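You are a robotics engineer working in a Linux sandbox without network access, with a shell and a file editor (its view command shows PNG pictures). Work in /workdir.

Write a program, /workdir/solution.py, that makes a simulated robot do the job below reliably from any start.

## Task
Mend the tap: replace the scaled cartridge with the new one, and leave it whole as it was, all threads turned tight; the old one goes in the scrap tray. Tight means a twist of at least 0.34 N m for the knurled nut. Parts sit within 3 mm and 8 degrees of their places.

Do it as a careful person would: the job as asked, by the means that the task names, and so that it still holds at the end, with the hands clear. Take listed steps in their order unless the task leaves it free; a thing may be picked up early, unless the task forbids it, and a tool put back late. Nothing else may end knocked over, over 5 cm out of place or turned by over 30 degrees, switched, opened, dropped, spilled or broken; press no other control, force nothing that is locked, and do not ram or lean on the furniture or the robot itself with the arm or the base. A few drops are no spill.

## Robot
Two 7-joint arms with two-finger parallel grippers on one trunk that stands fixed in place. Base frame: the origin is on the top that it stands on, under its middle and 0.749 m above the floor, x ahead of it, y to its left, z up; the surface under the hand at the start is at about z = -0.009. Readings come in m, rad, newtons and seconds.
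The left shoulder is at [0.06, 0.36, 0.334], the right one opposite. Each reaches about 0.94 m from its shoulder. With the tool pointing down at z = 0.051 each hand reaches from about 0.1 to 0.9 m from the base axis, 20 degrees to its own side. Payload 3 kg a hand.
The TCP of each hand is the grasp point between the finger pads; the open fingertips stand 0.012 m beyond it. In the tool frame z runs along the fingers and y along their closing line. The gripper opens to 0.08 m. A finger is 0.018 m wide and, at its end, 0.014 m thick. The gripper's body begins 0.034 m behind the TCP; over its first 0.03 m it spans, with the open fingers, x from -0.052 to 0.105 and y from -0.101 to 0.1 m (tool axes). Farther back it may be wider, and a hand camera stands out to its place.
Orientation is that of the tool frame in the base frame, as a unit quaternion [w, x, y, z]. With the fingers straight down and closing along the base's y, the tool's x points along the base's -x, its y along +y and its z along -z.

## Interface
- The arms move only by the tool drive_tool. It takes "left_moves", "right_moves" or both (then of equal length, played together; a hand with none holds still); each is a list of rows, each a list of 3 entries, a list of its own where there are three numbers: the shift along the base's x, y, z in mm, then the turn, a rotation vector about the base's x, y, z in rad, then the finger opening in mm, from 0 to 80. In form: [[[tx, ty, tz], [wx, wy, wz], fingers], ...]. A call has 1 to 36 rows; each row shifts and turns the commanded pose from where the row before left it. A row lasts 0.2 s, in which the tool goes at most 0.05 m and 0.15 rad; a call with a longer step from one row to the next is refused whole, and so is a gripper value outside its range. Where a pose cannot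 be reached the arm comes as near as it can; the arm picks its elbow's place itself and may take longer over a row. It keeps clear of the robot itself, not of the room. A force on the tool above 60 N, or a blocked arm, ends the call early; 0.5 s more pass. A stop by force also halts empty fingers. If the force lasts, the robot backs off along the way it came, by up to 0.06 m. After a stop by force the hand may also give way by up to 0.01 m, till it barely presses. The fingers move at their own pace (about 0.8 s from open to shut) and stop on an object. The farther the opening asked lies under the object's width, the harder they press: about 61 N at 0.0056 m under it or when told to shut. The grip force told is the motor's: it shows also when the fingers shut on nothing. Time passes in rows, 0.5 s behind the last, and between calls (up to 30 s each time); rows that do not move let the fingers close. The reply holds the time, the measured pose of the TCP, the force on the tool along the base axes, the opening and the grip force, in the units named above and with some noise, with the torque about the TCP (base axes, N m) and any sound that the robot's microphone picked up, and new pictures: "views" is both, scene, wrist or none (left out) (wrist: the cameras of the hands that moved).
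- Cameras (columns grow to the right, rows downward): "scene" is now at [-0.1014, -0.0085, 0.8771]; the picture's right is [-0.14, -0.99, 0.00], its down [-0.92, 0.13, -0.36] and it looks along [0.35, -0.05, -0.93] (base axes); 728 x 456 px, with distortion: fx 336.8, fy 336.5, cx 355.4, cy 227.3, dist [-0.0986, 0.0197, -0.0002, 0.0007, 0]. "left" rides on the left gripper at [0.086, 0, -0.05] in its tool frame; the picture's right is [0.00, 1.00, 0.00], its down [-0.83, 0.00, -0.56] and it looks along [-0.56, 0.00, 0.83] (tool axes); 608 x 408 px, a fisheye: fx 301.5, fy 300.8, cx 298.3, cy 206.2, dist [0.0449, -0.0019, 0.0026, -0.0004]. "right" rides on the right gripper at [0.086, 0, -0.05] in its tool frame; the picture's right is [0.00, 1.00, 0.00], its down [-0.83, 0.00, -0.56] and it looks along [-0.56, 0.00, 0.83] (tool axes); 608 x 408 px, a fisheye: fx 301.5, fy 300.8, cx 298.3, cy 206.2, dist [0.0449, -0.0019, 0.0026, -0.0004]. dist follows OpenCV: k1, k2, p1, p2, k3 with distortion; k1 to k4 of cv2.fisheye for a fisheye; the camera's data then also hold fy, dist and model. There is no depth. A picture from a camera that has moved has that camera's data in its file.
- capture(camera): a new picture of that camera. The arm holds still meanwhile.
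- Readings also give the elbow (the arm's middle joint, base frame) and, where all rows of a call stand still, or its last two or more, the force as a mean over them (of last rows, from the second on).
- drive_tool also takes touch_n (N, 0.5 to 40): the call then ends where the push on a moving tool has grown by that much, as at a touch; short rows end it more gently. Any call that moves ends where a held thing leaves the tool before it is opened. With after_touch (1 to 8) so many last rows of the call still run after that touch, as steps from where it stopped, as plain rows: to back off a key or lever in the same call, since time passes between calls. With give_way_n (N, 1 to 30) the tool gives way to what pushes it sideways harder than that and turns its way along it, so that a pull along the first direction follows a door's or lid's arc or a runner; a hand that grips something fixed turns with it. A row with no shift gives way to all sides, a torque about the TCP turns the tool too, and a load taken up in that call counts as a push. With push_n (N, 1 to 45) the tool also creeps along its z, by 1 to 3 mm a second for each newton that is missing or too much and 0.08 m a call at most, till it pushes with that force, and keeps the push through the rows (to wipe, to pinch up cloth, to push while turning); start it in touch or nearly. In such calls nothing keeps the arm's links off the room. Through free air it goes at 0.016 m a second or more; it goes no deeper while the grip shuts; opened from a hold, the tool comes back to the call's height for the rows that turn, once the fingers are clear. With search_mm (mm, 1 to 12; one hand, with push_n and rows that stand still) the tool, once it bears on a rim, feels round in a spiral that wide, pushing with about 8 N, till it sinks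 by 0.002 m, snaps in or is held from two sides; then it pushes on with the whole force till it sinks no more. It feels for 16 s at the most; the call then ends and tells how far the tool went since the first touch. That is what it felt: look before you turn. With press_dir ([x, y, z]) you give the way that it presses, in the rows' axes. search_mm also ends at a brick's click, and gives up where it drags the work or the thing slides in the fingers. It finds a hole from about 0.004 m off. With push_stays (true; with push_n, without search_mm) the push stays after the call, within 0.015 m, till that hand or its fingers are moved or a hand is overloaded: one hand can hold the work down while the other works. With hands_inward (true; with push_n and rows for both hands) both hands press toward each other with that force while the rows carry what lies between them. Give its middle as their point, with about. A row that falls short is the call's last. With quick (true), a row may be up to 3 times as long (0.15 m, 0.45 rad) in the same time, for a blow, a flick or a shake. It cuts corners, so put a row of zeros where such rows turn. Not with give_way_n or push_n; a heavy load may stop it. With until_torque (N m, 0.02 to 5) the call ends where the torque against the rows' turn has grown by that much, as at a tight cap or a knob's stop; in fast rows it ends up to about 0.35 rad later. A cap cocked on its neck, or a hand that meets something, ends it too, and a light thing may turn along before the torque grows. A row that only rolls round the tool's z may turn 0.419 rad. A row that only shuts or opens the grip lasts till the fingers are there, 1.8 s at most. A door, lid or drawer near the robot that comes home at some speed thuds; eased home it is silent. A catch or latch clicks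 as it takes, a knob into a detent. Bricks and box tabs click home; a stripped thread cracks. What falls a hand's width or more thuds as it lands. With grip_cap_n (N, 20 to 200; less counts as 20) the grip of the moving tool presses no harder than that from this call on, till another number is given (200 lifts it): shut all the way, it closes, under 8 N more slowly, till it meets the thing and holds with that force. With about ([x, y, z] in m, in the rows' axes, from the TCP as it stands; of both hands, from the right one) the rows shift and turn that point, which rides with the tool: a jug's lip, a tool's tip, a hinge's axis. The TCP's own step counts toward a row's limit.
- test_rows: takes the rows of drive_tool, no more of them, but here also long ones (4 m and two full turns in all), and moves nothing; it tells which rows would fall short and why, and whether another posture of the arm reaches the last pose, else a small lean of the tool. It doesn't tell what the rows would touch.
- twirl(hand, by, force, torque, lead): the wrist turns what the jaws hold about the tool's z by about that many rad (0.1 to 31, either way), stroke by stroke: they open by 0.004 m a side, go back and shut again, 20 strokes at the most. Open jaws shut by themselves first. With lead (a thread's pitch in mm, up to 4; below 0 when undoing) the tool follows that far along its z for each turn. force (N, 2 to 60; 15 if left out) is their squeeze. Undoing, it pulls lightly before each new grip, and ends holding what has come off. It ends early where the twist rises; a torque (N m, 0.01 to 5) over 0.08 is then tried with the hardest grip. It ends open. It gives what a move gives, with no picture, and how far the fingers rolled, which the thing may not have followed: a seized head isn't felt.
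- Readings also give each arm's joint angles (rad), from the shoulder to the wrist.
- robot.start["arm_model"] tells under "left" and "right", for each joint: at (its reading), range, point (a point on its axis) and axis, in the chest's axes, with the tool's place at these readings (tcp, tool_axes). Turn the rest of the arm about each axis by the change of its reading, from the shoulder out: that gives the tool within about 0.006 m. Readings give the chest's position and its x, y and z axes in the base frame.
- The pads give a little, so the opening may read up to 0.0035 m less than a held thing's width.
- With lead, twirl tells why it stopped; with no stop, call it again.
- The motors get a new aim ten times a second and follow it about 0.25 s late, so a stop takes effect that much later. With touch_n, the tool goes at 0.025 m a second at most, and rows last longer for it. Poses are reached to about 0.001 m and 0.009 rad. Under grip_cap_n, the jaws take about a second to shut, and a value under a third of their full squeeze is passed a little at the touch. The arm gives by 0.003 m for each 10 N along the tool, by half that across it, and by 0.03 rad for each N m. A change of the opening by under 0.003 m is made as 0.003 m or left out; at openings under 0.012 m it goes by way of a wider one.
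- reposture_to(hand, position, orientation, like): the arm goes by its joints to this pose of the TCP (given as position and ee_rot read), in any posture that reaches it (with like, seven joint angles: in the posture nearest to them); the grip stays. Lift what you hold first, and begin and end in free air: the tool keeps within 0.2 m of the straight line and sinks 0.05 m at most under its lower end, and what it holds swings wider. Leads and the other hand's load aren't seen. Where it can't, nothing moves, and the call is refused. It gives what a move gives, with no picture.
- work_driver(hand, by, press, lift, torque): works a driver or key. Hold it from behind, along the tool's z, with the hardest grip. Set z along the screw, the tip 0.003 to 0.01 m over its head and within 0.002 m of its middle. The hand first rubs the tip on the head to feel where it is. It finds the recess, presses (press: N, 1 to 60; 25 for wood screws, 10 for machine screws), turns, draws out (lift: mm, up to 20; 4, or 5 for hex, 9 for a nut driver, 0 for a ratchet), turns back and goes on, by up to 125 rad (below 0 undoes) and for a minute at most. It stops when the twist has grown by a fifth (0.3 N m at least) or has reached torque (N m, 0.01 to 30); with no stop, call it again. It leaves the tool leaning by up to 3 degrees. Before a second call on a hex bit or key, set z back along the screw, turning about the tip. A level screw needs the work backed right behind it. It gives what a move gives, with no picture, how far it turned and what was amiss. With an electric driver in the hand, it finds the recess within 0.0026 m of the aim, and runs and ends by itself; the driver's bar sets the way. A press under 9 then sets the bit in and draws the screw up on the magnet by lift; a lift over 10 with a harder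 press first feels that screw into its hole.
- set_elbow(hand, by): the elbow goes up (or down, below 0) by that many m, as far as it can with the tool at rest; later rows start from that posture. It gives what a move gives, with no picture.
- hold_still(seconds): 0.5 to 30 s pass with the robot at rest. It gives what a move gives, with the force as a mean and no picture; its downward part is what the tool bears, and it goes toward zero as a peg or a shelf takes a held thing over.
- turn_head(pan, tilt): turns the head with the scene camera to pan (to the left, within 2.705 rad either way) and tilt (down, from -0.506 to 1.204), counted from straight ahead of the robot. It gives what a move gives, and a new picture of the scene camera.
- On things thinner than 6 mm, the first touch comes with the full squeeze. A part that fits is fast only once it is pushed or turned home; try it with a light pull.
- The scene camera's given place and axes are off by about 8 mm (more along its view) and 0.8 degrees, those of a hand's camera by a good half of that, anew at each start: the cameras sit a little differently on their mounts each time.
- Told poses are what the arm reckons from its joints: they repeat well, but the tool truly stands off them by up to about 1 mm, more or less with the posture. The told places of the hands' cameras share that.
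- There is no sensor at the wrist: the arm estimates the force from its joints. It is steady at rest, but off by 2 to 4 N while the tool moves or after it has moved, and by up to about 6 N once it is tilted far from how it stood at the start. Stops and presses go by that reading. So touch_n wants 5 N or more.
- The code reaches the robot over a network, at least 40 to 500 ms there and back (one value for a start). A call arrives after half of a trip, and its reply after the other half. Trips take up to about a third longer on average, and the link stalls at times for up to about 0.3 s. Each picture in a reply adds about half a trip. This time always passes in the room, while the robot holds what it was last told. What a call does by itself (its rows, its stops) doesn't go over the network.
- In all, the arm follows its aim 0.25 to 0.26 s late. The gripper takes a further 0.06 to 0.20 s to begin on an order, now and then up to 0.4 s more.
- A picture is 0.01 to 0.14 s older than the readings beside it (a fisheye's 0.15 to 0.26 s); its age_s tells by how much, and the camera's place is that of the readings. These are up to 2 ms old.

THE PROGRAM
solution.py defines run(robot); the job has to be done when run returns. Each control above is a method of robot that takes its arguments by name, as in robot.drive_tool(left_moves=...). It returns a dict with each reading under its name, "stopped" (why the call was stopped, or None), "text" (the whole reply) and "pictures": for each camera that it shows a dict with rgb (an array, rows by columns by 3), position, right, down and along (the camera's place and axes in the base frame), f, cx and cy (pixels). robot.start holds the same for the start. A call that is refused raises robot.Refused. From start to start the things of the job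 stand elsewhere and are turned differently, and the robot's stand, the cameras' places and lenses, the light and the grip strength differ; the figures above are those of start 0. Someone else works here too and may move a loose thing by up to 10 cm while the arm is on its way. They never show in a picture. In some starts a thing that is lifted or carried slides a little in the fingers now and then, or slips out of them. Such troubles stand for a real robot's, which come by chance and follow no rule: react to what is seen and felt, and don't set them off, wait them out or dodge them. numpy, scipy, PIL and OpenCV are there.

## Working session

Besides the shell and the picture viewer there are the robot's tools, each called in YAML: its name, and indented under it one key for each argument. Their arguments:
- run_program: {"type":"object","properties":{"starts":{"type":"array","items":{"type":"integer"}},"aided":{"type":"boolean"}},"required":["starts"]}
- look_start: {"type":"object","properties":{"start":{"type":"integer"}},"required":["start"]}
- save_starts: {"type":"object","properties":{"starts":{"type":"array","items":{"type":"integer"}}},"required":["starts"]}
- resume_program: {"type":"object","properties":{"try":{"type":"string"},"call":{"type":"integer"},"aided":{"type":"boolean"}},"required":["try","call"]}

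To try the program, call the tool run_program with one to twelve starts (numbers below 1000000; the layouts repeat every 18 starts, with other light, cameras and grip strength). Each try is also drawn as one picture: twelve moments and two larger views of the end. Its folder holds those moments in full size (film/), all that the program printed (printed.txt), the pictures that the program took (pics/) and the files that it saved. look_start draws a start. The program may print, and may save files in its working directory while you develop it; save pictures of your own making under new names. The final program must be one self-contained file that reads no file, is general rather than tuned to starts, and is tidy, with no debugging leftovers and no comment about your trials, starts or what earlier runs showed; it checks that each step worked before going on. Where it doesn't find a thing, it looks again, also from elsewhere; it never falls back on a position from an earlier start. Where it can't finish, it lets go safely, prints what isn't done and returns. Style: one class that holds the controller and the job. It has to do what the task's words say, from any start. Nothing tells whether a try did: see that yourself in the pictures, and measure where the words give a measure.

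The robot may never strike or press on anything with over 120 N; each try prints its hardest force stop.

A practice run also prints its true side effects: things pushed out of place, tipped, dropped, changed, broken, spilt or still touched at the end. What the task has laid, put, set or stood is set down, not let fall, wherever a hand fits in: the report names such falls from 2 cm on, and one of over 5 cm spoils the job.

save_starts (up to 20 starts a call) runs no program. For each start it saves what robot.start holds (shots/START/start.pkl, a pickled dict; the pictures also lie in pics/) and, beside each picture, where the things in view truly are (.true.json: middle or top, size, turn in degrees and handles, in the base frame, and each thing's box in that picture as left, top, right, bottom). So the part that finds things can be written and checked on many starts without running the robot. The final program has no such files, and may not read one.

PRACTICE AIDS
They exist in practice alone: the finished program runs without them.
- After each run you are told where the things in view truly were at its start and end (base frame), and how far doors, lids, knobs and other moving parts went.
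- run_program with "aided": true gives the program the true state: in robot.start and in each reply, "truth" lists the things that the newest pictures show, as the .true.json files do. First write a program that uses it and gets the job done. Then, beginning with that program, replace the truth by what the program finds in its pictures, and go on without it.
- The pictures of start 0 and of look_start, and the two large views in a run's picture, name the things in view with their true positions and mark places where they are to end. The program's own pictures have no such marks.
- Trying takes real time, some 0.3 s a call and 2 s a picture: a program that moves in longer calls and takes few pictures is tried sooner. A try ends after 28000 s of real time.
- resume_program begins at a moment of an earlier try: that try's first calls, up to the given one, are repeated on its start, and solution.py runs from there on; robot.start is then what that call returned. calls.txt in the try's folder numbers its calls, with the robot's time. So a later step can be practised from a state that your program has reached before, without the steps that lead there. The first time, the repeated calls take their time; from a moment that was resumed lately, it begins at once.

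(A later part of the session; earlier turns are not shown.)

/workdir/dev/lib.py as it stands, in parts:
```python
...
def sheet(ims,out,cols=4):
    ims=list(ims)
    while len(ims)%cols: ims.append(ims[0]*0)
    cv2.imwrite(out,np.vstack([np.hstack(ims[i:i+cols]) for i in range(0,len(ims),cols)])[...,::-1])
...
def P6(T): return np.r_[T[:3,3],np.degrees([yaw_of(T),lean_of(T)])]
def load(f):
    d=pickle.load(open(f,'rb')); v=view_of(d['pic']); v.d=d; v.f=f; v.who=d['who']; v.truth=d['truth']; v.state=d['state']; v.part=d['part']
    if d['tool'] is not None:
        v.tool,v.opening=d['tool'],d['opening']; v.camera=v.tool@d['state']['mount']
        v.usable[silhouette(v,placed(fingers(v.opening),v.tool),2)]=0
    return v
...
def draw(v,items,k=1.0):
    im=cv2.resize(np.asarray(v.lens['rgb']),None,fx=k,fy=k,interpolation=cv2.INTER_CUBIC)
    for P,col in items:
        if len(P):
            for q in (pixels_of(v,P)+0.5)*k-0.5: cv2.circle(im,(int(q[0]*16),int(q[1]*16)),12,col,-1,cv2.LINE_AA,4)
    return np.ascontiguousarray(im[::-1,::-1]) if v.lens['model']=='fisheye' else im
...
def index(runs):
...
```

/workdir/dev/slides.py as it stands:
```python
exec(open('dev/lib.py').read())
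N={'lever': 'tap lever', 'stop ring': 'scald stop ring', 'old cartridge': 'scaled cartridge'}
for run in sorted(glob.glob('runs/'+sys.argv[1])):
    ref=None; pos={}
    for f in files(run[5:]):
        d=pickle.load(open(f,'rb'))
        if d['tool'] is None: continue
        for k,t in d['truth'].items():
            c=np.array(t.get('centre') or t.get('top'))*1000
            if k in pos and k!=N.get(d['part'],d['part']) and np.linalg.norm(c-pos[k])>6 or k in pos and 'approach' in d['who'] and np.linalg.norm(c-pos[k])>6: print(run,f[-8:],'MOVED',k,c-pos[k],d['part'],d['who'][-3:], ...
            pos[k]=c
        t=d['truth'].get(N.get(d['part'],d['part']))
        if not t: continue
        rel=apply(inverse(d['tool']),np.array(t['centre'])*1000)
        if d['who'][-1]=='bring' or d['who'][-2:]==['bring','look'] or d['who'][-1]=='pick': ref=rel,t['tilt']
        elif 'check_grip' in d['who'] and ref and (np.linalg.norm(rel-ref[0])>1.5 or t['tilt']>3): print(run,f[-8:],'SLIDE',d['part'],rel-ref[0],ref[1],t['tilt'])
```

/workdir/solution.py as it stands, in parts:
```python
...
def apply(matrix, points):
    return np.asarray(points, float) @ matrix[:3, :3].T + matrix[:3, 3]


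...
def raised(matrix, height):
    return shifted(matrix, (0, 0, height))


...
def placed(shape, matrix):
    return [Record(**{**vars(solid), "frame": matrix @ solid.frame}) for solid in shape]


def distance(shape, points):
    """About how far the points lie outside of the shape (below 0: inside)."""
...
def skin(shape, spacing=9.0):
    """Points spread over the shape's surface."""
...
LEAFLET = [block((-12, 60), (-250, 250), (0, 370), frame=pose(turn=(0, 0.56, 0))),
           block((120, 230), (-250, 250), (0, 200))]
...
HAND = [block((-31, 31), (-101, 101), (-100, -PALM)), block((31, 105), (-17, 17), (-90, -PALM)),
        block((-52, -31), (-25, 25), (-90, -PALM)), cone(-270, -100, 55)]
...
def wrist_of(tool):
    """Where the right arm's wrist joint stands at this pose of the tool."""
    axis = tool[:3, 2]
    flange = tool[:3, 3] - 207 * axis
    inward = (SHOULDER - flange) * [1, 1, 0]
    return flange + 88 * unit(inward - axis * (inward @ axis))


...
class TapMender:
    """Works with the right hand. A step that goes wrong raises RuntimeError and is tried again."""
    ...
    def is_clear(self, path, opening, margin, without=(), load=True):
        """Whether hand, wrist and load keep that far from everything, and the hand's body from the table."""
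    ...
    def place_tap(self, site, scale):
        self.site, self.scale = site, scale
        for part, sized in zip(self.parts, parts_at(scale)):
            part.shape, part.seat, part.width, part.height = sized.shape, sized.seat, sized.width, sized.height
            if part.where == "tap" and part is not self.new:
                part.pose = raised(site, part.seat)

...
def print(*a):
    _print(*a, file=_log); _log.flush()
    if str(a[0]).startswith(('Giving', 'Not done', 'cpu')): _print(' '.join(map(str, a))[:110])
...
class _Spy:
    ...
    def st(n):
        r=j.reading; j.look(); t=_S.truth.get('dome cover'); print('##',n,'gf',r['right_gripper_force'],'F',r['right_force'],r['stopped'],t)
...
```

```bash
cd /workdir && cat dev/e13.py dev/e12.py dev/e11.py; python3 dev/slides.py '01[89]*'; grep -n "dome cover to the tap" -B14 runs/019_start0/log.txt | cut -c1-220 | head -50
```

```text
def run(robot):
    d = Dev(robot); h = 'right'
    tap = np.array([0.2686, 0.0826]); Y = np.radians(81); R = down(Y); Z = [0, 0, 0]
    def fetch(xy, z, g, cap, name, R=R):
        d.go(h, [*d.p[h][:2], 0.2]); d.go(h, [*xy, 0.2], R, g=g); d.go(h, [*xy, z + 0.02]); d.go(h, [*xy, z], v=0.01); d.fine(h, [*xy, z], 1); d.go(h, g=0, grip_cap_n=cap); d.go(h, [*xy, 0.2]); d.go(h, [*tap, 0.2], R)
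    def trial(off, a, z0, z1, name, n=8):
        d.go(h, [*d.p[h][:2], z0], v=0.01); d.go(h, [*(tap + off), z0], down(Y + np.radians(a))); d.fine(h, [*(tap + off), z0], 1)
        d.snap(h, '%s_over%d' % (name, trial.k)); trial.k += 1
        d.go(h, [*d.p[h][:2], z1], touch_n=6, v=0.002, tag='ins %s %s %s' % (name, off, a))
        d.drive(h, [[Z, Z, 0]] * 3, tag='ins search', push_n=n, search_mm=4)
        print('ins TEXT', [l for l in d.last['text'].split('\n') if not l.startswith(('left_', 'right_', 'chest', 'head', 'truth'))])
        d.snap(h, 'x'); d.tr(name)
    trial.k = 0
    fetch([0.421, -0.0198], 0.004, 50, 30, 'rin')
    for off in ([0.002, 0], [-0.001, 0.0015]): trial(off, 0, 0.14, 0.122, 'ring')
    d.go(h, g=50); d.go(h, [*tap, 0.18]); d.snap(h, 'rin_done'); d.tr('ring')
    fetch([0.4215, 0.1], 0.0255, 75, 200, 'dom')
    for off in ([0.003, 0], [0, 0.0015]): trial(off, 0, 0.158, 0.116, 'dome', 12)
    d.go(h, g=75); d.go(h, [*tap, 0.18]); d.snap(h, 'dom_done'); d.tr('dome')
    fetch([0.401, 0.2705], 0.009, 70, 200, 'lev', down(np.radians(80)))
    for off, a in (([0.002, 0], -4), ([0, -0.001], -4), ([0, 0.001], 0), ([0, -0.001], 4), ([-0.001, -0.002], -9)): trial(off, a, 0.175, 0.14, 'lever', 10)
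    d.go(h, g=70); d.go(h, [*tap, 0.2]); d.snap(h, 'lev_done'); d.tr('lever', 'new', 'dome')
def run(robot):
    d = Dev(robot); h = 'right'
    tap = np.array([0.2686, 0.0826]); Y = np.radians(81); R = down(Y); Z = [0, 0, 0]
    def fetch(xy, z, g, cap, name, R=R):
        d.go(h, [*d.p[h][:2], 0.2]); d.go(h, [*xy, 0.2], R, g=g); d.go(h, [*xy, z + 0.02]); d.go(h, [*xy, z], v=0.01); d.fine(h, [*xy, z], 1); d.go(h, g=0, grip_cap_n=cap); d.snap(h, name + '_grip2'); d.go(h, [*xy, 0.2]); d.go(h, [*tap, 0.2], R)
    def trial(off, a, z0, z1, name, n=8):
        d.go(h, [*d.p[h][:2], z0], v=0.01); d.go(h, [*(tap + off), z0], down(Y + np.radians(a))); d.fine(h, [*(tap + off), z0], 1)
        d.go(h, [*d.p[h][:2], z1], touch_n=n, v=0.002, tag='ins %s %s %s' % (name, off, a))
    fetch([0.421, -0.0198], 0.004, 50, 20, 'rin')
    for off in ([0.002, 0], [0, 0.001], [0, 0]): trial(off, 0, 0.14, 0.122, 'ring')
    d.snap(h, 'rin_in'); d.tr('ring'); d.go(h, g=50); d.go(h, [*tap, 0.18]); d.snap(h, 'rin_done'); d.tr('ring')
    fetch([0.4215, 0.1], 0.0255, 75, 30, 'dom')
    for off in ([0.003, 0], [0, 0.0015], [0, 0]): trial(off, 0, 0.155, 0.116, 'dome', 6)
    d.snap(h, 'dom_in'); d.tr('dome')
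    for i in range(3): d.by(h, [0, 0, -0.001], still=2, tag='ins push')
    d.go(h, g=75); d.go(h, [*tap, 0.18]); d.snap(h, 'dom_done'); d.tr('dome')
    fetch([0.401, 0.2705], 0.009, 70, 200, 'lev', down(np.radians(80)))
    for off, a in (([0.002, 0], -4), ([0, 0], 4), ([0, 0], 0), ([0, 0], -4)): trial(off, a, 0.175, 0.155, 'lever'); d.snap(h, 'x'); d.tr('lever', 'new')
    d.go(h, [*d.p[h][:2], 0.14], touch_n=12, v=0.002, tag='ins'); d.snap(h, 'lev_in'); d.tr('lever', 'new')
    for i in range(3): d.by(h, [0, 0, -0.002], still=2, tag='ins push')
    d.snap(h, 'x'); d.tr('lever', 'new')
    d.by(h, [0, 0, 0.005], a=np.radians(4), still=2, tag='ins turn');  d.snap(h, 'x'); d.tr('lever', 'new')
    d.go(h, g=70); d.go(h, [*tap, 0.2]); d.snap(h, 'lev_done'); d.tr('lever', 'new', 'dome')
def run(robot):
    d = Dev(robot); h = 'right'
    tap = np.array([0.2686, 0.0826]); Y = np.radians(81); R = down(Y); Z = [0, 0, 0]
    d.go(h, g=58); d.go(h, [*tap, 0.1178], down(np.radians(60)), w=0.149); d.go(h, R=down(np.radians(170)), w=0.4); d.fine(h, [*tap, 0.1178])
    print('free', [robot.hold_still(seconds=0.5)['right_wrist_torque'][2] for k in range(12)])
    print('cap', [robot.capture(camera='right').keys()])
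    d.drive(h, [[Z, Z, 0]], grip_cap_n=200)
    for i in range(36):
        d.drive(h, [[[0, 0, -0.02], [0, 0, -0.14 if i < 8 else -0.06], 0]], tag='tight')
        t = [d.last['right_wrist_torque'][2]] + [robot.hold_still(seconds=0.5)['right_wrist_torque'][2] for k in range(2)]
        d.snap(h, 'x')
        print('torque', round(np.degrees(d.yaw(h)), 1), round(np.degrees(np.arctan2(-d.R[h][1, 0], -d.R[h][0, 0])), 1), t, round(np.mean(t), 2), d.truth['knurled nut']['yaw'], d.truth['new cartridge']['yaw'])
        if np.mean(t) > 1.3: break
    d.go(h, g=58)
    d.snap(h, 'nut_tight'); d.tr('nut')
runs/018_start2 v033.pkl MOVED dome cover [-10.   7.   0.] dome cover ['bring', 'pick', 'approach'] 0
runs/019_start0 v021.pkl SLIDE knurled nut [-0.06 -0.04  2.8 ] 0 1
runs/019_start0 v032.pkl MOVED knurled nut [-42.  37.   0.] knurled nut ['bring', 'pick', 'approach'] 0
runs/019_start0 v051.pkl SLIDE stop ring [ 0.25 -0.67  5.9 ] 0 0
runs/019_start13 v011.pkl SLIDE dome cover [ 0.05 -1.29  1.8 ] 0 1
runs/019_start13 v078.pkl SLIDE dome cover [ 0.34 -0.33  2.71] 0 0
runs/019_start13 v079.pkl SLIDE dome cover [-0.3   0.57  2.29] 0 18
runs/019_start13 v080.pkl SLIDE dome cover [-0.33  1.01  2.3 ] 0 15
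runs/019_start13 v081.pkl SLIDE dome cover [-0.23 -0.04  2.25] 0 13
runs/019_start17 v011.pkl SLIDE dome cover [-0.27 -0.12 -1.71] 0 0
runs/019_start4 v037.pkl SLIDE knurled nut [-0.24 -0.66  2.4 ] 0 0
runs/019_start6 v007.pkl SLIDE lever [ 0.27  0.65 -0.54] 3 4
runs/019_start8 v032.pkl MOVED dome cover [-48.  59.   0.] knurled nut ['bring', 'pick', 'approach'] 0
runs/019_start8 v038.pkl SLIDE stop ring [ 0.08 -0.41 -6.9 ] 0 0
343- 541.1 insert>let_go>look [195.8, 39.3, 141.9] h94.8 l1.3 F[3.1, 0.5, 0.1] Tz-0.01 w57.0 
344-   match v52 stop ring 0.61 [195.5, 39.5, 111.8, -85.0, 1.2]
345-   fit v52 stop ring 0.57 [195.5, 39.3, 111.7, -85.1, 1.3] ('TRUE', [0.196, 0.038, 0.117], 0.113, -86.0, 0)
346- 543.0 insert>let_go>rise>move [195.8, 39.0, 190.3] h94.8 l1.2 F[-0.7, -0.3, -1.5] Tz-0.03 w57.0 
347-Done: put the stop ring on
348- 550.7 pick>approach>go_above>travel [524.4, -201.4, 86.1] h79.9 l0.2 F[1.1, 0.7, 0.2] Tz0.01 w75.1 ([-0.92, 0.815, 1.175, 2.33, -1.145, 0.827, -0.311], [])
349- 551.5 pick>approach>look [524.3, -201.2, 86.4] h79.9 l0.2 F[1.2, 0.9, 0.1] Tz0.01 w75.1 
350-   match v53 dome cover 0.55 [524.6, -200.9, -7.7, -100.0, 0.0]
351-   fit v53 dome cover 0.68 [524.5, -200.6, -8.0, -100.0, 0.1] ('TRUE', [0.525, -0.2, 0.013], -0.009, -100.0, 0)
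352- 552.6 pick>move [524.8, -200.1, 73.2] h79.9 l0.2 F[1.7, 0.7, 1.4] Tz0.15 w75.1 
353- 555.2 pick>lower>move [524.6, -201.6, 25.3] h80.3 l0.2 F[1.3, 0.0, 0.1] Tz0.11 w75.1 
354- 558.2 pick>set_fingers [524.5, -201.6, 25.4] h80.3 l0.2 F[1.1, 0.2, 0.4] Tz0.11 w48.8 
355- 559.3 look [524.5, -201.6, 25.4] h80.3 l0.2 F[1.3, 0.1, 0.4] Tz0.10 w48.8 
356- 560.9 lift_clear>rise>move [524.5, -201.3, 54.1] h80.2 l0.2 F[0.5, -0.4, -0.4] Tz0.07 w48.8 
357:Trying again: the hand can't bring the dome cover to the tap in this grip
358- 562.3 lift_clear>rise>move [524.8, -201.2, 54.0] h80.3 l0.2 F[0.6, -0.2, -0.4] Tz0.06 w48.8 
359:Trying again: the hand can't bring the dome cover to the tap in this grip
360- 563.6 lift_clear>rise>move [524.6, -201.4, 55.1] h80.2 l0.2 F[0.3, 0.4, -0.9] Tz-0.03 w48.8 
361:Trying again: the hand can't bring the dome cover to the tap in this grip
362:Trying again: the hand can't bring the dome cover to the tap in this grip
--
371- 572.2 set_down>let_go>set_fingers [524.1, -200.3, 25.3] h80.3 l0.2 F[1.6, 1.2, 0.8] Tz-0.01 w75.5 
372- 573.2 set_down>let_go>rise>move [523.8, -200.6, 38.8] h80.3 l0.2 F[3.6, 1.6, -0.2] Tz0.03 w75.5 
373- 574.0 set_down>let_go>look [523.9, -200.6, 38.7] h80.3 l0.3 F[3.8, 1.4, -0.4] Tz0.03 w75.5 
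374-   match v56 dome cover 0.53 [525.2, -198.3, -9.1, -100.0, 0.0]
375-   fit v56 dome cover 0.71 [524.5, -199.1, -8.6, -100.0, 0.0] ('TRUE', [0.524, -0.198, 0.013], -0.009, -100.0, 0)
376- 575.7 set_down>let_go>rise>move [523.6, -200.5, 87.0] h80.3 l0.2 F[0.7, 0.6, -0.7] Tz-0.06 w75.5 
377- 576.6 pick>approach>look [523.6, -200.4, 86.8] h80.3 l0.2 F[0.6, 0.4, -0.9] Tz-0.06 w75.5 
378-   match v57 dome cover 0.55 [524.5, -199.1, -8.6, -100.0, 0.0]
379-   fit v57 dome cover 0.71 [524.2, -198.7, -8.6, -100.0, 0.0] ('TRUE', [0.524, -0.198, 0.013], -0.009, -100.0, 0)
380- 577.6 pick>move [524.4, -198.9, 73.0] h80.3 l0.3 F[1.9, 0.2, 1.1] Tz-0.05 w75.5 
381- 580.3 pick>lower>move [524.9, -199.0, 24.3] h79.8 l0.3 F[2.0, -0.5, -0.1] Tz0.10 w75.5 
382- 583.1 pick>set_fingers [524.6, -199.0, 24.0] h79.8 l0.1 F[2.3, 0.0, 0.4] Tz0.06 w48.8 
383- 583.9 look [524.6, -199.0, 24.0] h79.8 l0.1 F[2.5, -0.2, 0.6] Tz0.06 w48.8 
384- 585.2 lift_clear>rise>move [524.5, -198.6, 53.0] h79.7 l0.2 F[1.4, -0.2, -2.3] Tz0.06 w48.8 
385:Trying again: the hand can't bring the dome cover to the tap in this grip
386- 586.5 lift_clear>rise>move [524.5, -198.7, 53.7] h79.7 l0.1 F[1.7, 0.2, -1.2] Tz0.05 w48.8 
387:Trying again: the hand can't bring the dome cover to the tap in this grip
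388:Trying again: the hand can't bring the dome cover to the tap in this grip
389:Trying again: the hand can't bring the dome cover to the tap in this grip
--
398- 595.9 set_down>let_go>set_fingers [525.6, -199.8, 23.9] h79.7 l0.1 F[1.8, 0.0, -0.5] Tz0.05 w75.9 
399- 596.9 set_down>let_go>rise>move [525.0, -200.2, 38.2] h79.8 l0.1 F[2.2, 1.6, -0.8] Tz-0.05 w75.9 
400- 597.7 set_down>let_go>look [525.0, -200.0, 38.1] h79.7 l0.1 F[1.9, 1.3, -0.9] Tz-0.05 w75.9 
401-   match v60 dome cover 0.55 [525.2, -199.6, -9.1, -100.1, 0.0]
402-   fit v60 dome cover 0.70 [525.5, -200.0, -8.6, -100.1, 0.0] ('TRUE', [0.526, -0.199, 0.013], -0.009, -100.0, 0)
403- 599.4 set_down>let_go>rise>move [525.4, -200.1, 85.8] h79.7 l0.1 F[2.3, 1.0, 0.5] Tz0.00 w75.9 
404- 600.3 pick>approach>look [525.3, -199.9, 85.7] h79.7 l0.1 F[2.3, 1.1, 0.4] Tz0.00 w75.9 
405-   match v61 dome cover 0.55 [525.5, -200.0, -8.6, -100.1, 0.0]
406-   fit v61 dome cover 0.68 [525.5, -199.8, -8.5, -100.1, 0.0] ('TRUE', [0.526, -0.199, 0.013], -0.009, -100.0, 0)
```

```bash
cd /workdir && grep -h "heard" runs/01[89]*/log.txt | sed -e 's/^ *[0-9.]* //' | awk '{print $1, $NF, $(NF-1)}' | sort | uniq -c; grep -h "stopped\|test " runs/01[89]*/log.txt | grep -v "changed by as much" | cut -c1-260 | sed -e 's/^ *[0-9.]* //' | sort | uniq -c | sort -rn | head -50
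```

```text
      1 insert sides'] two
      9 lift_clear>rise>move pop'] ['heard:
      2 test set_down>carry_over>travel>can_follow ["right hand would fall short: row 26, 27, 28, 29 (row 26: the arm would meet the robot's body; short by 0.008 m and 0.0 rad; another posture of the arm"]
      2 test pick>approach>go_above>travel>can_follow ['right hand would fall short: row 19, 22, 23, 24 (row 19: the arm would meet the other arm; short by 0.005 m and 0.035 rad; another posture of the arm ']
      2 test pick>approach>go_above>travel>can_follow ['right hand would fall short: row 19, 21, 22, 23, 24, 25, 26, 27, 28, 29 (row 19: the arm would meet the other arm; short by 0.01 m and 0.087 rad; anot']
      2 test pick>approach>go_above>travel>can_follow ['right hand would fall short: row 17, 19, 20 (row 17: the arm would meet the other arm; short by 0.018 m and 0.087 rad; another posture of the arm reac']
      2 test pick>approach>go_above>travel>can_follow ['right hand would fall short: row 16, 18, 21, 23, 24 (row 16: the arm would meet the other arm; short by 0.03 m and 0.052 rad; another posture of the a']
      2 test pick>approach>go_above>travel>can_follow ['right hand would fall short: row 15, 17, 18, 20, 21, 23, 24 (row 15: the arm would meet the other arm; short by 0.005 m and 0.017 rad; another posture']
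      2 test pick>approach>go_above>travel>can_follow ['right hand would fall short: row 15, 17, 18 (row 15: the arm would meet the other arm; short by 0.023 m and 0.087 rad; another posture of the arm reac']
      2 test pick>approach>go_above>travel>can_follow ['right hand would fall short: row 15, 17, 18 (row 15: the arm would meet the other arm; short by 0.011 m and 0.017 rad; another posture of the arm reac']
      2 test pick>approach>go_above>travel>can_follow ['right hand would fall short: row 14, 17 (row 14: the arm would meet the other arm; short by 0.03 m and 0.07 rad; another posture of the arm reaches th']
      2 test pick>approach>go_above>travel>can_follow ['right hand would fall short: row 14, 16, 17, 19, 20, 22, 23 (row 14: the arm would meet the other arm; short by 0.018 m and 0.087 rad; another posture']
      2 test pick>approach>go_above>travel>can_follow ['right hand would fall short: row 14, 16, 17 (row 14: the arm would meet the other arm; short by 0.015 m and 0.017 rad; another posture of the arm reac']
      2 test pick>approach>go_above>travel>can_follow ['right hand would fall short: row 11, 14 (row 11: the arm would meet the other arm; short by 0.028 m and 0.052 rad; another posture of the arm reaches ']
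      2 test pick>approach>go_above>travel>can_follow ['right hand would fall short: row 11, 13, 14, 16, 17, 19, 20 (row 11: the arm would meet the other arm; short by 0.011 m and 0.017 rad; another posture']
      1 test set_down>carry_over>travel>can_follow ['right hand would fall short: row 4, 5, 6, 16, 17, 18, 19, 20, 21, 22, 23, 24, 25, 26, 27, 28, 29 (row 4: the arm would meet the other arm; short by 0.']
      1 test set_down>carry_over>travel>can_follow ['right hand would fall short: row 15, 16, 17, 18, 19, 20, 21, 22, 23, 24, 25, 26, 27, 28 (row 15: joint 4 at its end (1 is at the shoulder); short by 0']
      1 test set_down>carry_over>travel>can_follow ["right hand would fall short: row 27, 28, 29 (row 27: the arm would meet the robot's body; short by 0.024 m and 0.017 rad; another posture of the arm r"]
      1 test set_down>carry_over>travel>can_follow ["right hand would fall short: row 27, 28, 29 (row 27: the arm would meet the robot's body; short by 0.023 m and 0.017 rad; another posture of the arm r"]
      1 test pick>approach>go_above>travel>can_follow ['right hand would fall short: row 7, 8, 9 (row 7: the arm would meet the other arm; short by 0.004 m and 0.087 rad; another posture of the arm reaches ']
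      1 test pick>approach>go_above>travel>can_follow ['right hand would fall short: row 7, 8, 9 (row 7: the arm would meet the other arm; short by 0.001 m and 0.105 rad; another posture of the arm reaches ']
      1 test pick>approach>go_above>travel>can_follow ['right hand would fall short: row 5, 7, 8, 9, 10 (row 5: the arm would meet the other arm; short by 0.004 m and 0.105 rad; another posture of the arm r']
      1 test pick>approach>go_above>travel>can_follow ['right hand would fall short: row 5, 7, 8, 9, 10 (row 5: the arm would meet the other arm; short by 0.001 m and 0.105 rad; another posture of the arm r']
      1 test pick>approach>go_above>travel>can_follow ['right hand would fall short: row 16, 17, 18, 21, 23, 24 (row 16: the arm would meet the other arm; short by 0.009 m and 0.017 rad; another posture of ']
      1 test pick>approach>go_above>travel>can_follow ['right hand would fall short: row 16, 17, 18, 20, 21 (row 16: the arm would meet the other arm; short by 0.011 m and 0.017 rad; another posture of the ']
      1 test pick>approach>go_above>travel>can_follow ['right hand would fall short: row 16, 17, 18, 20, 21 (row 16: the arm would meet the other arm; short by 0.01 m and 0.035 rad; another posture of the a']
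      1 test pick>approach>go_above>travel>can_follow ['right hand would fall short: row 15, 17, 18, 21, 23, 24 (row 15: the arm would meet the other arm; short by 0.03 m and 0.07 rad; another posture of th']
      1 test pick>approach>go_above>travel>can_follow ['right hand would fall short: row 14, 16, 17, 18 (row 14: the arm would meet the other arm; short by 0.007 m and 0.017 rad; another posture of the arm ']
      1 test pick>approach>go_above>travel>can_follow ['right hand would fall short: row 13, 15, 16, 17 (row 13: the arm would meet the other arm; short by 0.011 m and 0.017 rad; another posture of the arm ']
      1 test pick>approach>go_above>travel>can_follow ['right hand would fall short: row 10, 12, 13, 14, 16, 17 (row 10: the arm would meet the other arm; short by 0.011 m and 0.017 rad; another posture of ']
      1 lift_clear>rise>move [396.4, 153.2, 49.2] h80.0 l0.1 F[1.5, -2.7, 1.7] Tz0.17 w34.4 ['stopped in row 3 : the held thing left the tool']
      1 lift_clear>rise>move [269.2, 114.1, 185.5] h-148.4 l0.0 F[-0.4, -0.4, -1.2] Tz0.00 w10.9 ['stopped in row 5 : the held thing left the tool']
      1 insert>tighten [254.8, 79.1, 123.8] h102.8 l0.2 F[-1.1, -0.1, -0.7] Tz-0.50 w48.6 ['stopped in row 19 : the torque grew by the amount asked']
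      1 insert>tighten [251.8, 12.3, 128.5] h60.9 l0.3 F[0.7, -0.4, 2.1] Tz-0.30 w46.8 ['stopped in row 25 : the torque grew by the amount asked']
      1 insert>tighten [249.9, 151.3, 122.9] h140.5 l0.3 F[-2.8, -2.8, 0.1] Tz-0.16 w47.0 ['stopped in row 14 : the torque grew by the amount asked']
      1 insert>tighten [244.8, 7.7, 132.0] h163.0 l0.3 F[-2.5, -0.6, 4.5] Tz-0.35 w49.0 ['stopped in row 10 : the torque grew by the amount asked']
      1 insert>tighten [244.5, 48.1, 124.5] h-177.5 l0.1 F[1.1, -0.4, 1.3] Tz-0.18 w46.0 ['stopped in row 7 : the torque grew by the amount asked']
      1 insert>tighten [244.1, 48.3, 123.2] h155.9 l0.1 F[-0.3, 0.1, -0.8] Tz-0.12 w45.8 ['stopped in row 10 : the torque grew by the amount asked']
      1 insert>tighten [243.4, 48.6, 124.6] h154.1 l0.1 F[-2.3, -1.8, 2.6] Tz-0.01 w45.8 ['stopped in row 12 : the torque grew by the amount asked']
      1 insert>tighten [234.9, -32.3, 129.1] h149.1 l0.0 F[1.7, -0.1, 1.0] Tz-0.31 w47.1 ['stopped in row 11 : the torque grew by the amount asked']
      1 insert>tighten [195.5, 39.3, 117.6] h120.9 l0.2 F[7.1, 15.7, -19.7] Tz-0.55 w46.2 ['stopped in row 17 : the torque grew by the amount asked']
      1 insert>lower>move [195.8, 39.0, 115.0] h95.4 l0.4 F[4.5, 2.0, -2.3] Tz-0.01 w45.9 ['stopped in row 23 : the force on the tool passed its limit at 74 N (the readings are from after the stop)']
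      1 insert [255.1, 78.3, 124.6] h66.9 l0.4 F[-1.0, -0.3, 1.0] Tz0.13 w53.7 ['the right tool went since the first touch: [0.0002, -0.0008, -0.0001]', 'stopped in row 3 : it sank and bears again, or is held from two sides']
      1 insert [254.9, 78.6, 152.0] h88.1 l1.6 F[-0.8, -0.9, 0.3] Tz0.10 w44.5 ['the right tool went since the first touch: [0.0005, -0.0001, -0.0152]', 'stopped in row 3 : it sank and bears again, or is held from two sides']
      1 insert [254.8, 78.8, 123.8] h88.1 l0.6 F[-0.1, -4.7, 0.5] Tz0.08 w48.3 ['the right tool went since the first touch: [0.0, -0.0005, -0.0001]', 'stopped in row 3 : it sank and bears again, or is held from two sides']
      1 insert [254.7, 78.0, 152.6] h86.3 l0.4 F[-1.3, -1.2, -0.1] Tz0.07 w44.5 ['the right tool went since the first touch: [0.0, -0.0001, 0.0]', 'stopped in row 3 : it sank and bears again, or is held from two sides']
      1 insert [252.7, 12.5, 126.2] h88.2 l0.4 F[1.3, -1.5, 0.1] Tz0.04 w52.6 ['the right tool went since the first touch: [0.0001, 0.0003, -0.0015]', 'stopped in row 3 : it sank and bears again, or is held from two sides']
      1 insert [252.6, 13.0, 127.7] h88.1 l0.7 F[2.2, -2.3, 6.2] Tz0.06 w52.6 ['the right tool went since the first touch: [0.0004, -0.0005, -0.0001]', 'stopped in row 3 : it sank and bears again, or is held from two sides']
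      1 insert [252.5, 13.6, 126.3] h88.4 l0.6 F[0.4, -0.8, 2.9] Tz-0.09 w52.6 ['the right tool went since the first touch: [0.0, 0.0002, -0.0013]', 'stopped in row 3 : it sank and bears again, or is held from two sides']
      1 insert [252.4, 12.5, 128.7] h87.6 l0.5 F[0.3, -0.7, -0.2] Tz0.05 w52.6 ['the right tool went since the first touch: [0.0004, -0.0002, -0.0003]', 'stopped in row 3 : it sank and bears again, or is held from two sides']
      1 insert [252.2, 11.9, 128.5] h88.4 l0.1 F[-0.1, -2.7, 2.7] Tz0.00 w52.6 ['the right tool went since the first touch: [0.0, -0.0005, 0.0001]', 'stopped in row 3 : it sank and bears again, or is held from two sides']
      1 insert [252.0, 12.3, 124.8] h87.2 l0.6 F[-0.3, -1.5, 5.6] Tz-0.02 w52.6 ['the right tool went since the first touch: [-0.0003, -0.0008, -0.0041]', 'stopped in row 3 : it sank and bears again, or is held from two sides']
```

```bash
cd /workdir && cat > dev/t3.py <<'E'
exec(open('dev/lib.py').read())
def job_of(f):
    v=load(f); j=TapMender(Record(start=None)); st=v.state
    for k in ('mount','site','scale','tray','leaflet','in_hand','room'): setattr(j,k,st[k])
    j.place_tap(j.site,j.scale)
    for p,(T,w) in zip(j.parts,st['parts']): p.pose,p.where=T,w
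    j.held=next((p for p in j.parts if p.where=='hand'),None)
    return j,v
if __name__=='__main__':
    j,v=job_of('runs/019_start0/v054.pkl'); print(v.who,j.held.name,P6(j.leaflet),P6(j.tray),[(p.name,p.where,P6(p.pose)) for p in j.parts])
    for h in (0,30,60,100,150,200,250,300):
        T=raised(v.tool,h); print(h,j.is_clear([T],50,13), distance(placed(LEAFLET,j.leaflet),apply(T,skin(HAND,14))).min())
        w=wrist_of(T); print(w, distance(placed(LEAFLET,j.leaflet),w))
E
python3 dev/t3.py; tail -40 runs/021_start6/solution.py; tail -30 runs/022_start6/solution.py; cut -c1-200 runs/021_start6/log.txt | tail -50
```

```text
['work', 'bring'] dome cover [280.    96.    -7.61  10.     0.  ] [ 277.33 -256.     -7.61   78.      0.  ] [('lever', 'table', array([ 428.13, -214.98,   -8.51, -100.04,    0.18])), ('dome cover', 'hand', array([ 524.52, -200.64,   -8.01, -100.01,    0.06])), ('stop ring', 'tap', array([195.48,  39.33, 111.75, -85.05,   1.26])), ('knurled nut', 'tap', array([195.79,  38.78,  85.55, -84.73,   0.84])), ('old cartridge', 'tray', array([ 275.48, -256.21,   -5.04,  159.4 ,    0.11])), ('new cartridge', 'tap', array([195.64,  39.93,  72.83,  96.41,   0.67]))]
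0 True 21.817512144767193
[ 441.57 -229.11  232.66] 102.32282129420857
30 True 21.817512144767193
[ 441.57 -229.11  262.66] 107.87520195982513
60 True 21.87887615189885
[ 441.57 -229.11  292.66] 115.37783338445273
100 True 22.062968173293825
[ 441.57 -229.11  332.66] 127.8100256755827
150 True 26.6703727671005
[ 441.57 -229.11  382.66] 147.02082662299807
200 True 27.794657418010786
[ 441.57 -229.11  432.66] 176.51236541647833
250 True 28.020289287972854
[ 441.57 -229.11  482.66] 213.77115527809414
300 True 55.134792151978026
[ 441.57 -229.11  532.66] 255.42043479906175
def calibrate(*a):
    r = _calibrate(*a); d = inverse(CAMERA_MOUNT) @ r[0]
    print('   CAL mount', r[0][:3, 3] - CAMERA_MOUNT[:3, 3], np.degrees(turn_between(pose(), d)), 'site', np.r_[r[1][:3, 3], np.degrees(yaw_of(r[1]))], 'scale %.4f support %.2f' % r[2:]); return r
_cg, _bring = TapMender.check_grip, TapMender.bring
def _cg2(s):
    a = s.in_hand; r = _cg(s); b = s.in_hand
    print('   GRIP %s moved %s turned %s' % (s.held.name, (b @ inverse(a))[:3, 3], np.degrees(turn_between(a, b)))); return r
TapMender.check_grip = _cg2
_pick = TapMender.pick
def _pick2(s, *a): _pick(s, *a); s.look()
TapMender.pick = _pick2
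def _bring2(s, part, goal): _S.part = part.name; return _bring(s, part, goal)
TapMender.bring = _bring2
def run(robot):
    t = _tm.process_time(); _S.job = TapMender(_Spy(robot))
    (_S.hook or TapMender.work)(_S.job)
    print('cpu %.0f s, pictures %d' % (_tm.process_time() - t, _S.n))
def hook(j):
    def st(n):
        r=j.reading; j.look(); t=_S.truth.get('knurled nut'); print('##',n,'gf',r['right_gripper_force'],'F',r['right_force'],'T',r['right_wrist_torque'],r['stopped'],'yaw',t and t['yaw'])
    def regrip(h=-149,z=124.3,pitch=0,dx=0):
        j.set_fingers(57); T=tool_pose((244,48.3,z),np.radians(h),pitch)@pose((dx,0,0)); j.move(raised(T,2)); j.move(T); j.set_fingers(0)
    j.opening=0; st('start')
    j.drive(screw_rows(-2.8,0,0,0.41)); st('fast')
    regrip(); j.drive(screw_rows(-2.8,0,0,0.2)); st('mid')
    regrip(); 
    for i in range(6): j.drive(screw_rows(-0.44,0,0,0.45)+screw_rows(0,0,0),quick=True)
    st('quick')
    regrip(h=150); T=j.measured(); j.move(T@pose((0,4,0))); st('side')
    for i in range(10): j.drive(screw_rows(-0.05,0,0))
    st('side turned'); j.drive([[(-4*T[:3,1]).tolist(),[0,0,0],0]])
    regrip(h=150,z=127)
    for i in range(10): j.drive(screw_rows(-0.05,0,0))
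    st('high')
    j.set_fingers(57); j.rise(15); j.move(tool_pose((244,48.3,140),np.radians(150),1.0))
    regrip(h=150,z=112,pitch=1.0)
    for i in range(10): j.drive(screw_rows(-0.05,0,0))
    st('pitched')
_S.hook=hook
def _dump(v): pass
    _S.fits.append((views[0].n, n, shape, r[0], r[1], views[0].camera)); _pk.dump(_S.fits, open('fits.pkl', 'wb')); return r
def calibrate(*a):
    r = _calibrate(*a); d = inverse(CAMERA_MOUNT) @ r[0]
    print('   CAL mount', r[0][:3, 3] - CAMERA_MOUNT[:3, 3], np.degrees(turn_between(pose(), d)), 'site', np.r_[r[1][:3, 3], np.degrees(yaw_of(r[1]))], 'scale %.4f support %.2f' % r[2:]); return r
_cg, _bring = TapMender.check_grip, TapMender.bring
def _cg2(s):
    a = s.in_hand; r = _cg(s); b = s.in_hand
    print('   GRIP %s moved %s turned %s' % (s.held.name, (b @ inverse(a))[:3, 3], np.degrees(turn_between(a, b)))); return r
TapMender.check_grip = _cg2
_pick = TapMender.pick
def _pick2(s, *a): _pick(s, *a); s.look()
TapMender.pick = _pick2
def _bring2(s, part, goal): _S.part = part.name; return _bring(s, part, goal)
TapMender.bring = _bring2
def run(robot):
    t = _tm.process_time(); _S.job = TapMender(_Spy(robot))
    (_S.hook or TapMender.work)(_S.job)
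    print('cpu %.0f s, pictures %d' % (_tm.process_time() - t, _S.n))
def hook(j):
    def st(n):
        r=j.reading; j.look(); t=_S.truth.get('dome cover'); print('##',n,'gf',r['right_gripper_force'],'F',r['right_force'],r['stopped'],t)
    j.opening=0; st('start')
    j.set_fingers(0,grip_cap_n=200); st('hard')
    for f in (10,15,20,25,30,36,44):
        j.drive(screw_rows(0,0,0)*8,push_n=f,press_dir=[0,0,-1]); print('push',f)
        if 'snap' in j.reading['text']: print({k:v for k,v in j.reading.items() if not k.startswith(('left','right','text','truth'))}); break
    st('end')
    j.set_fingers(70); st('open')
_S.hook=hook
def _dump(v): pass
## side gf 33.6 F [7.3, 14.3, 0.4] T [-0.26, -0.2, 0.02] None yaw 157.0
 623.3  [243.6, 48.5, 124.5] h148.0 l0.3 F[6.1, 13.7, 1.0] Tz0.49 w46.2 
 624.5  [243.4, 48.7, 124.8] h144.9 l0.3 F[6.3, 12.7, 0.5] Tz0.35 w46.4 
 625.6  [243.3, 48.7, 125.3] h142.1 l0.7 F[6.4, 12.0, 0.5] Tz0.39 w46.4 
 626.8  [243.4, 48.7, 125.4] h139.4 l0.6 F[6.9, 11.1, 0.6] Tz0.29 w46.2 
 628.0  [243.8, 48.4, 125.6] h135.9 l0.5 F[5.9, 10.0, 0.3] Tz0.18 w46.0 
 629.1  [244.2, 48.4, 125.6] h133.3 l0.5 F[6.4, 8.7, 1.2] Tz0.24 w45.8 
 630.3  [244.0, 48.6, 125.8] h130.8 l0.5 F[9.8, 11.0, 0.8] Tz0.15 w45.8 
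 631.5  [244.4, 48.3, 125.8] h128.0 l0.4 F[9.9, 9.9, -0.5] Tz0.31 w45.5 
 632.6  [244.4, 48.2, 126.0] h125.2 l0.5 F[10.1, 10.2, 1.4] Tz0.36 w45.8 
 633.9  [244.6, 47.6, 126.2] h122.1 l0.6 F[7.9, 7.2, 1.9] Tz0.42 w46.0 
 635.1 look [244.6, 47.6, 126.2] h121.8 l0.5 F[7.7, 7.3, 3.0] Tz0.31 w46.0 
## side turned gf 33.9 F [7.9, 7.2, 1.9] T [0.01, -0.27, 0.42] None yaw 156.0
 636.5  [244.6, 47.7, 126.2] h121.7 l0.2 F[2.9, -2.9, 6.2] Tz0.22 w46.0 
 638.9 set_fingers [244.6, 47.8, 126.1] h121.8 l0.2 F[0.3, 0.4, 0.9] Tz0.01 w57.0 
 640.7 move [243.5, 48.1, 127.0] h149.7 l0.2 F[-1.0, 0.0, 0.4] Tz-0.07 w57.0 
 641.8 move [243.7, 47.9, 126.7] h149.5 l0.7 F[-0.8, 0.3, -0.1] Tz-0.09 w57.0 
 643.9 set_fingers [244.0, 48.7, 127.9] h150.1 l0.6 F[0.7, 0.9, -0.3] Tz0.02 w45.8 
 645.0  [243.7, 48.8, 128.0] h148.0 l0.5 F[-0.1, 1.9, -0.1] Tz0.38 w46.0 
 646.2  [243.8, 48.9, 127.9] h144.8 l0.6 F[-0.7, 0.1, 0.2] Tz0.30 w46.2 
 647.4  [243.7, 49.0, 127.9] h141.7 l0.6 F[0.1, -0.2, 0.2] Tz0.34 w46.2 
 648.6  [243.7, 49.1, 127.9] h138.7 l0.5 F[-0.2, -0.1, 1.1] Tz0.18 w46.2 
 649.8  [243.7, 49.1, 127.9] h136.0 l0.5 F[0.2, -0.8, -0.1] Tz0.13 w46.0 
 651.0  [243.7, 49.2, 127.9] h133.3 l0.4 F[0.8, 0.4, 0.5] Tz0.25 w45.8 
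 652.1  [243.7, 49.2, 127.9] h130.5 l0.4 F[1.6, 2.6, -0.2] Tz0.35 w45.5 
 653.3  [243.7, 49.2, 127.9] h127.9 l0.5 F[1.0, 1.9, -0.9] Tz0.31 w45.5 
 654.5  [243.7, 49.2, 127.9] h124.7 l0.3 F[1.4, -0.3, 0.6] Tz0.48 w45.8 
 655.7  [243.6, 49.2, 127.9] h122.0 l0.3 F[0.8, 0.8, 1.3] Tz0.44 w45.8 
 656.9 look [243.6, 49.2, 127.9] h121.7 l0.3 F[1.2, 2.0, 0.9] Tz0.13 w45.8 
## high gf 34.0 F [0.8, 0.8, 1.3] T [-0.07, 0.06, 0.44] None yaw 156.0
 658.5 set_fingers [243.4, 48.2, 127.9] h121.1 l0.2 F[0.0, 0.6, 0.7] Tz-0.06 w56.8 
 659.9 rise>move [243.0, 48.1, 142.0] h121.1 l0.2 F[-0.1, 0.0, 0.5] Tz-0.13 w56.8 
 663.1 move [244.6, 48.6, 139.8] h149.8 l57.2 F[1.2, -0.9, 1.2] Tz-0.23 w56.8 
 664.2 set_fingers [244.6, 48.6, 139.7] h149.6 l57.1 F[1.2, -0.9, 1.2] Tz-0.22 w56.8 
 665.4 move [244.9, 48.0, 114.3] h150.1 l57.7 F[-0.1, -0.4, 1.9] Tz-0.01 w56.8 
 666.6 move [243.8, 49.0, 112.4] h150.2 l57.1 F[1.1, -0.9, 2.3] Tz-0.12 w56.8 
 668.4 set_fingers [243.6, 48.5, 112.4] h150.2 l57.1 F[1.3, -1.0, 2.3] Tz-0.09 w46.2 
 669.6  [242.9, 49.0, 112.3] h148.4 l57.2 F[2.4, 0.8, 3.9] Tz0.60 w46.2 
 670.8  [243.3, 48.8, 112.4] h145.2 l57.2 F[2.3, 0.9, 2.8] Tz0.52 w46.4 
 672.0  [244.1, 48.4, 112.6] h142.5 l57.2 F[4.7, 0.3, 2.0] Tz0.62 w46.4 
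 673.2  [243.7, 48.9, 112.6] h139.2 l56.8 F[1.5, -0.7, 0.7] Tz0.06 w46.4 
 674.5  [242.9, 49.5, 112.4] h136.6 l56.8 F[1.2, 3.1, 1.2] Tz0.32 w46.2 
 675.6  [243.3, 49.4, 112.4] h134.4 l56.9 F[1.7, 1.6, 2.2] Tz0.61 w46.2 
 676.8  [242.6, 50.5, 112.6] h131.1 l56.8 F[0.8, 4.4, 1.3] Tz0.36 w46.0 
 678.1  [242.7, 50.5, 112.7] h128.7 l56.8 F[-0.3, 4.2, 0.9] Tz0.60 w46.0 
 679.2  [243.0, 50.4, 112.8] h125.7 l56.9 F[1.5, 5.2, 0.4] Tz0.58 w46.2 
 680.4  [243.3, 49.5, 112.7] h122.9 l56.9 F[1.5, 3.8, 0.4] Tz0.54 w46.4 
 681.6 look [243.3, 49.5, 112.7] h122.5 l56.8 F[1.5, 4.2, 0.4] Tz0.38 w46.2 
## pitched gf 33.5 F [1.5, 3.8, 0.4] T [0.28, -0.02, 0.54] None yaw 154.0
cpu 0 s, pictures 8
```

```bash
cd /workdir && cat > dev/t4.py <<'E'
__name__='x'
exec(open('dev/t3.py').read())
I=index(GOOD+['019_start5','019_start13','019_start14'])
from collections import Counter
print(Counter((d['run'],) for d in I if 'lookouts' in d['who']))
L=[d for d in I if 'lookouts' in d['who'] and d['run'] in GOOD]
print([(d['f'][-22:],d['part']) for d in L])
S=[d for d in I if 'set_down' in d['who'] and 'check_grip' in d['who'] and d['run'] in GOOD]
ims=[]
for d in L[:6]+S[3::7][:6]:
    v=load(d['f']); ims.append(cv2.resize(draw(v,[]),None,fx=0.8,fy=0.8))
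sheet(ims,'/tmp/a.png',3)
E
python3 dev/t4.py
```

```text
Counter({('019_start0',): 7, ('019_start3',): 1, ('019_start4',): 1, ('019_start8',): 1, ('019_start5',): 1})
[('ns/019_start0/v033.pkl', 'knurled nut'), ('ns/019_start0/v035.pkl', 'knurled nut'), ('ns/019_start0/v037.pkl', 'knurled nut'), ('ns/019_start0/v039.pkl', 'knurled nut'), ('ns/019_start0/v041.pkl', 'knurled nut'), ('ns/019_start0/v043.pkl', 'knurled nut'), ('ns/019_start0/v044.pkl', 'knurled nut'), ('ns/019_start3/v021.pkl', 'knurled nut'), ('ns/019_start4/v034.pkl', 'knurled nut'), ('ns/019_start8/v041.pkl', 'dome cover')]
```

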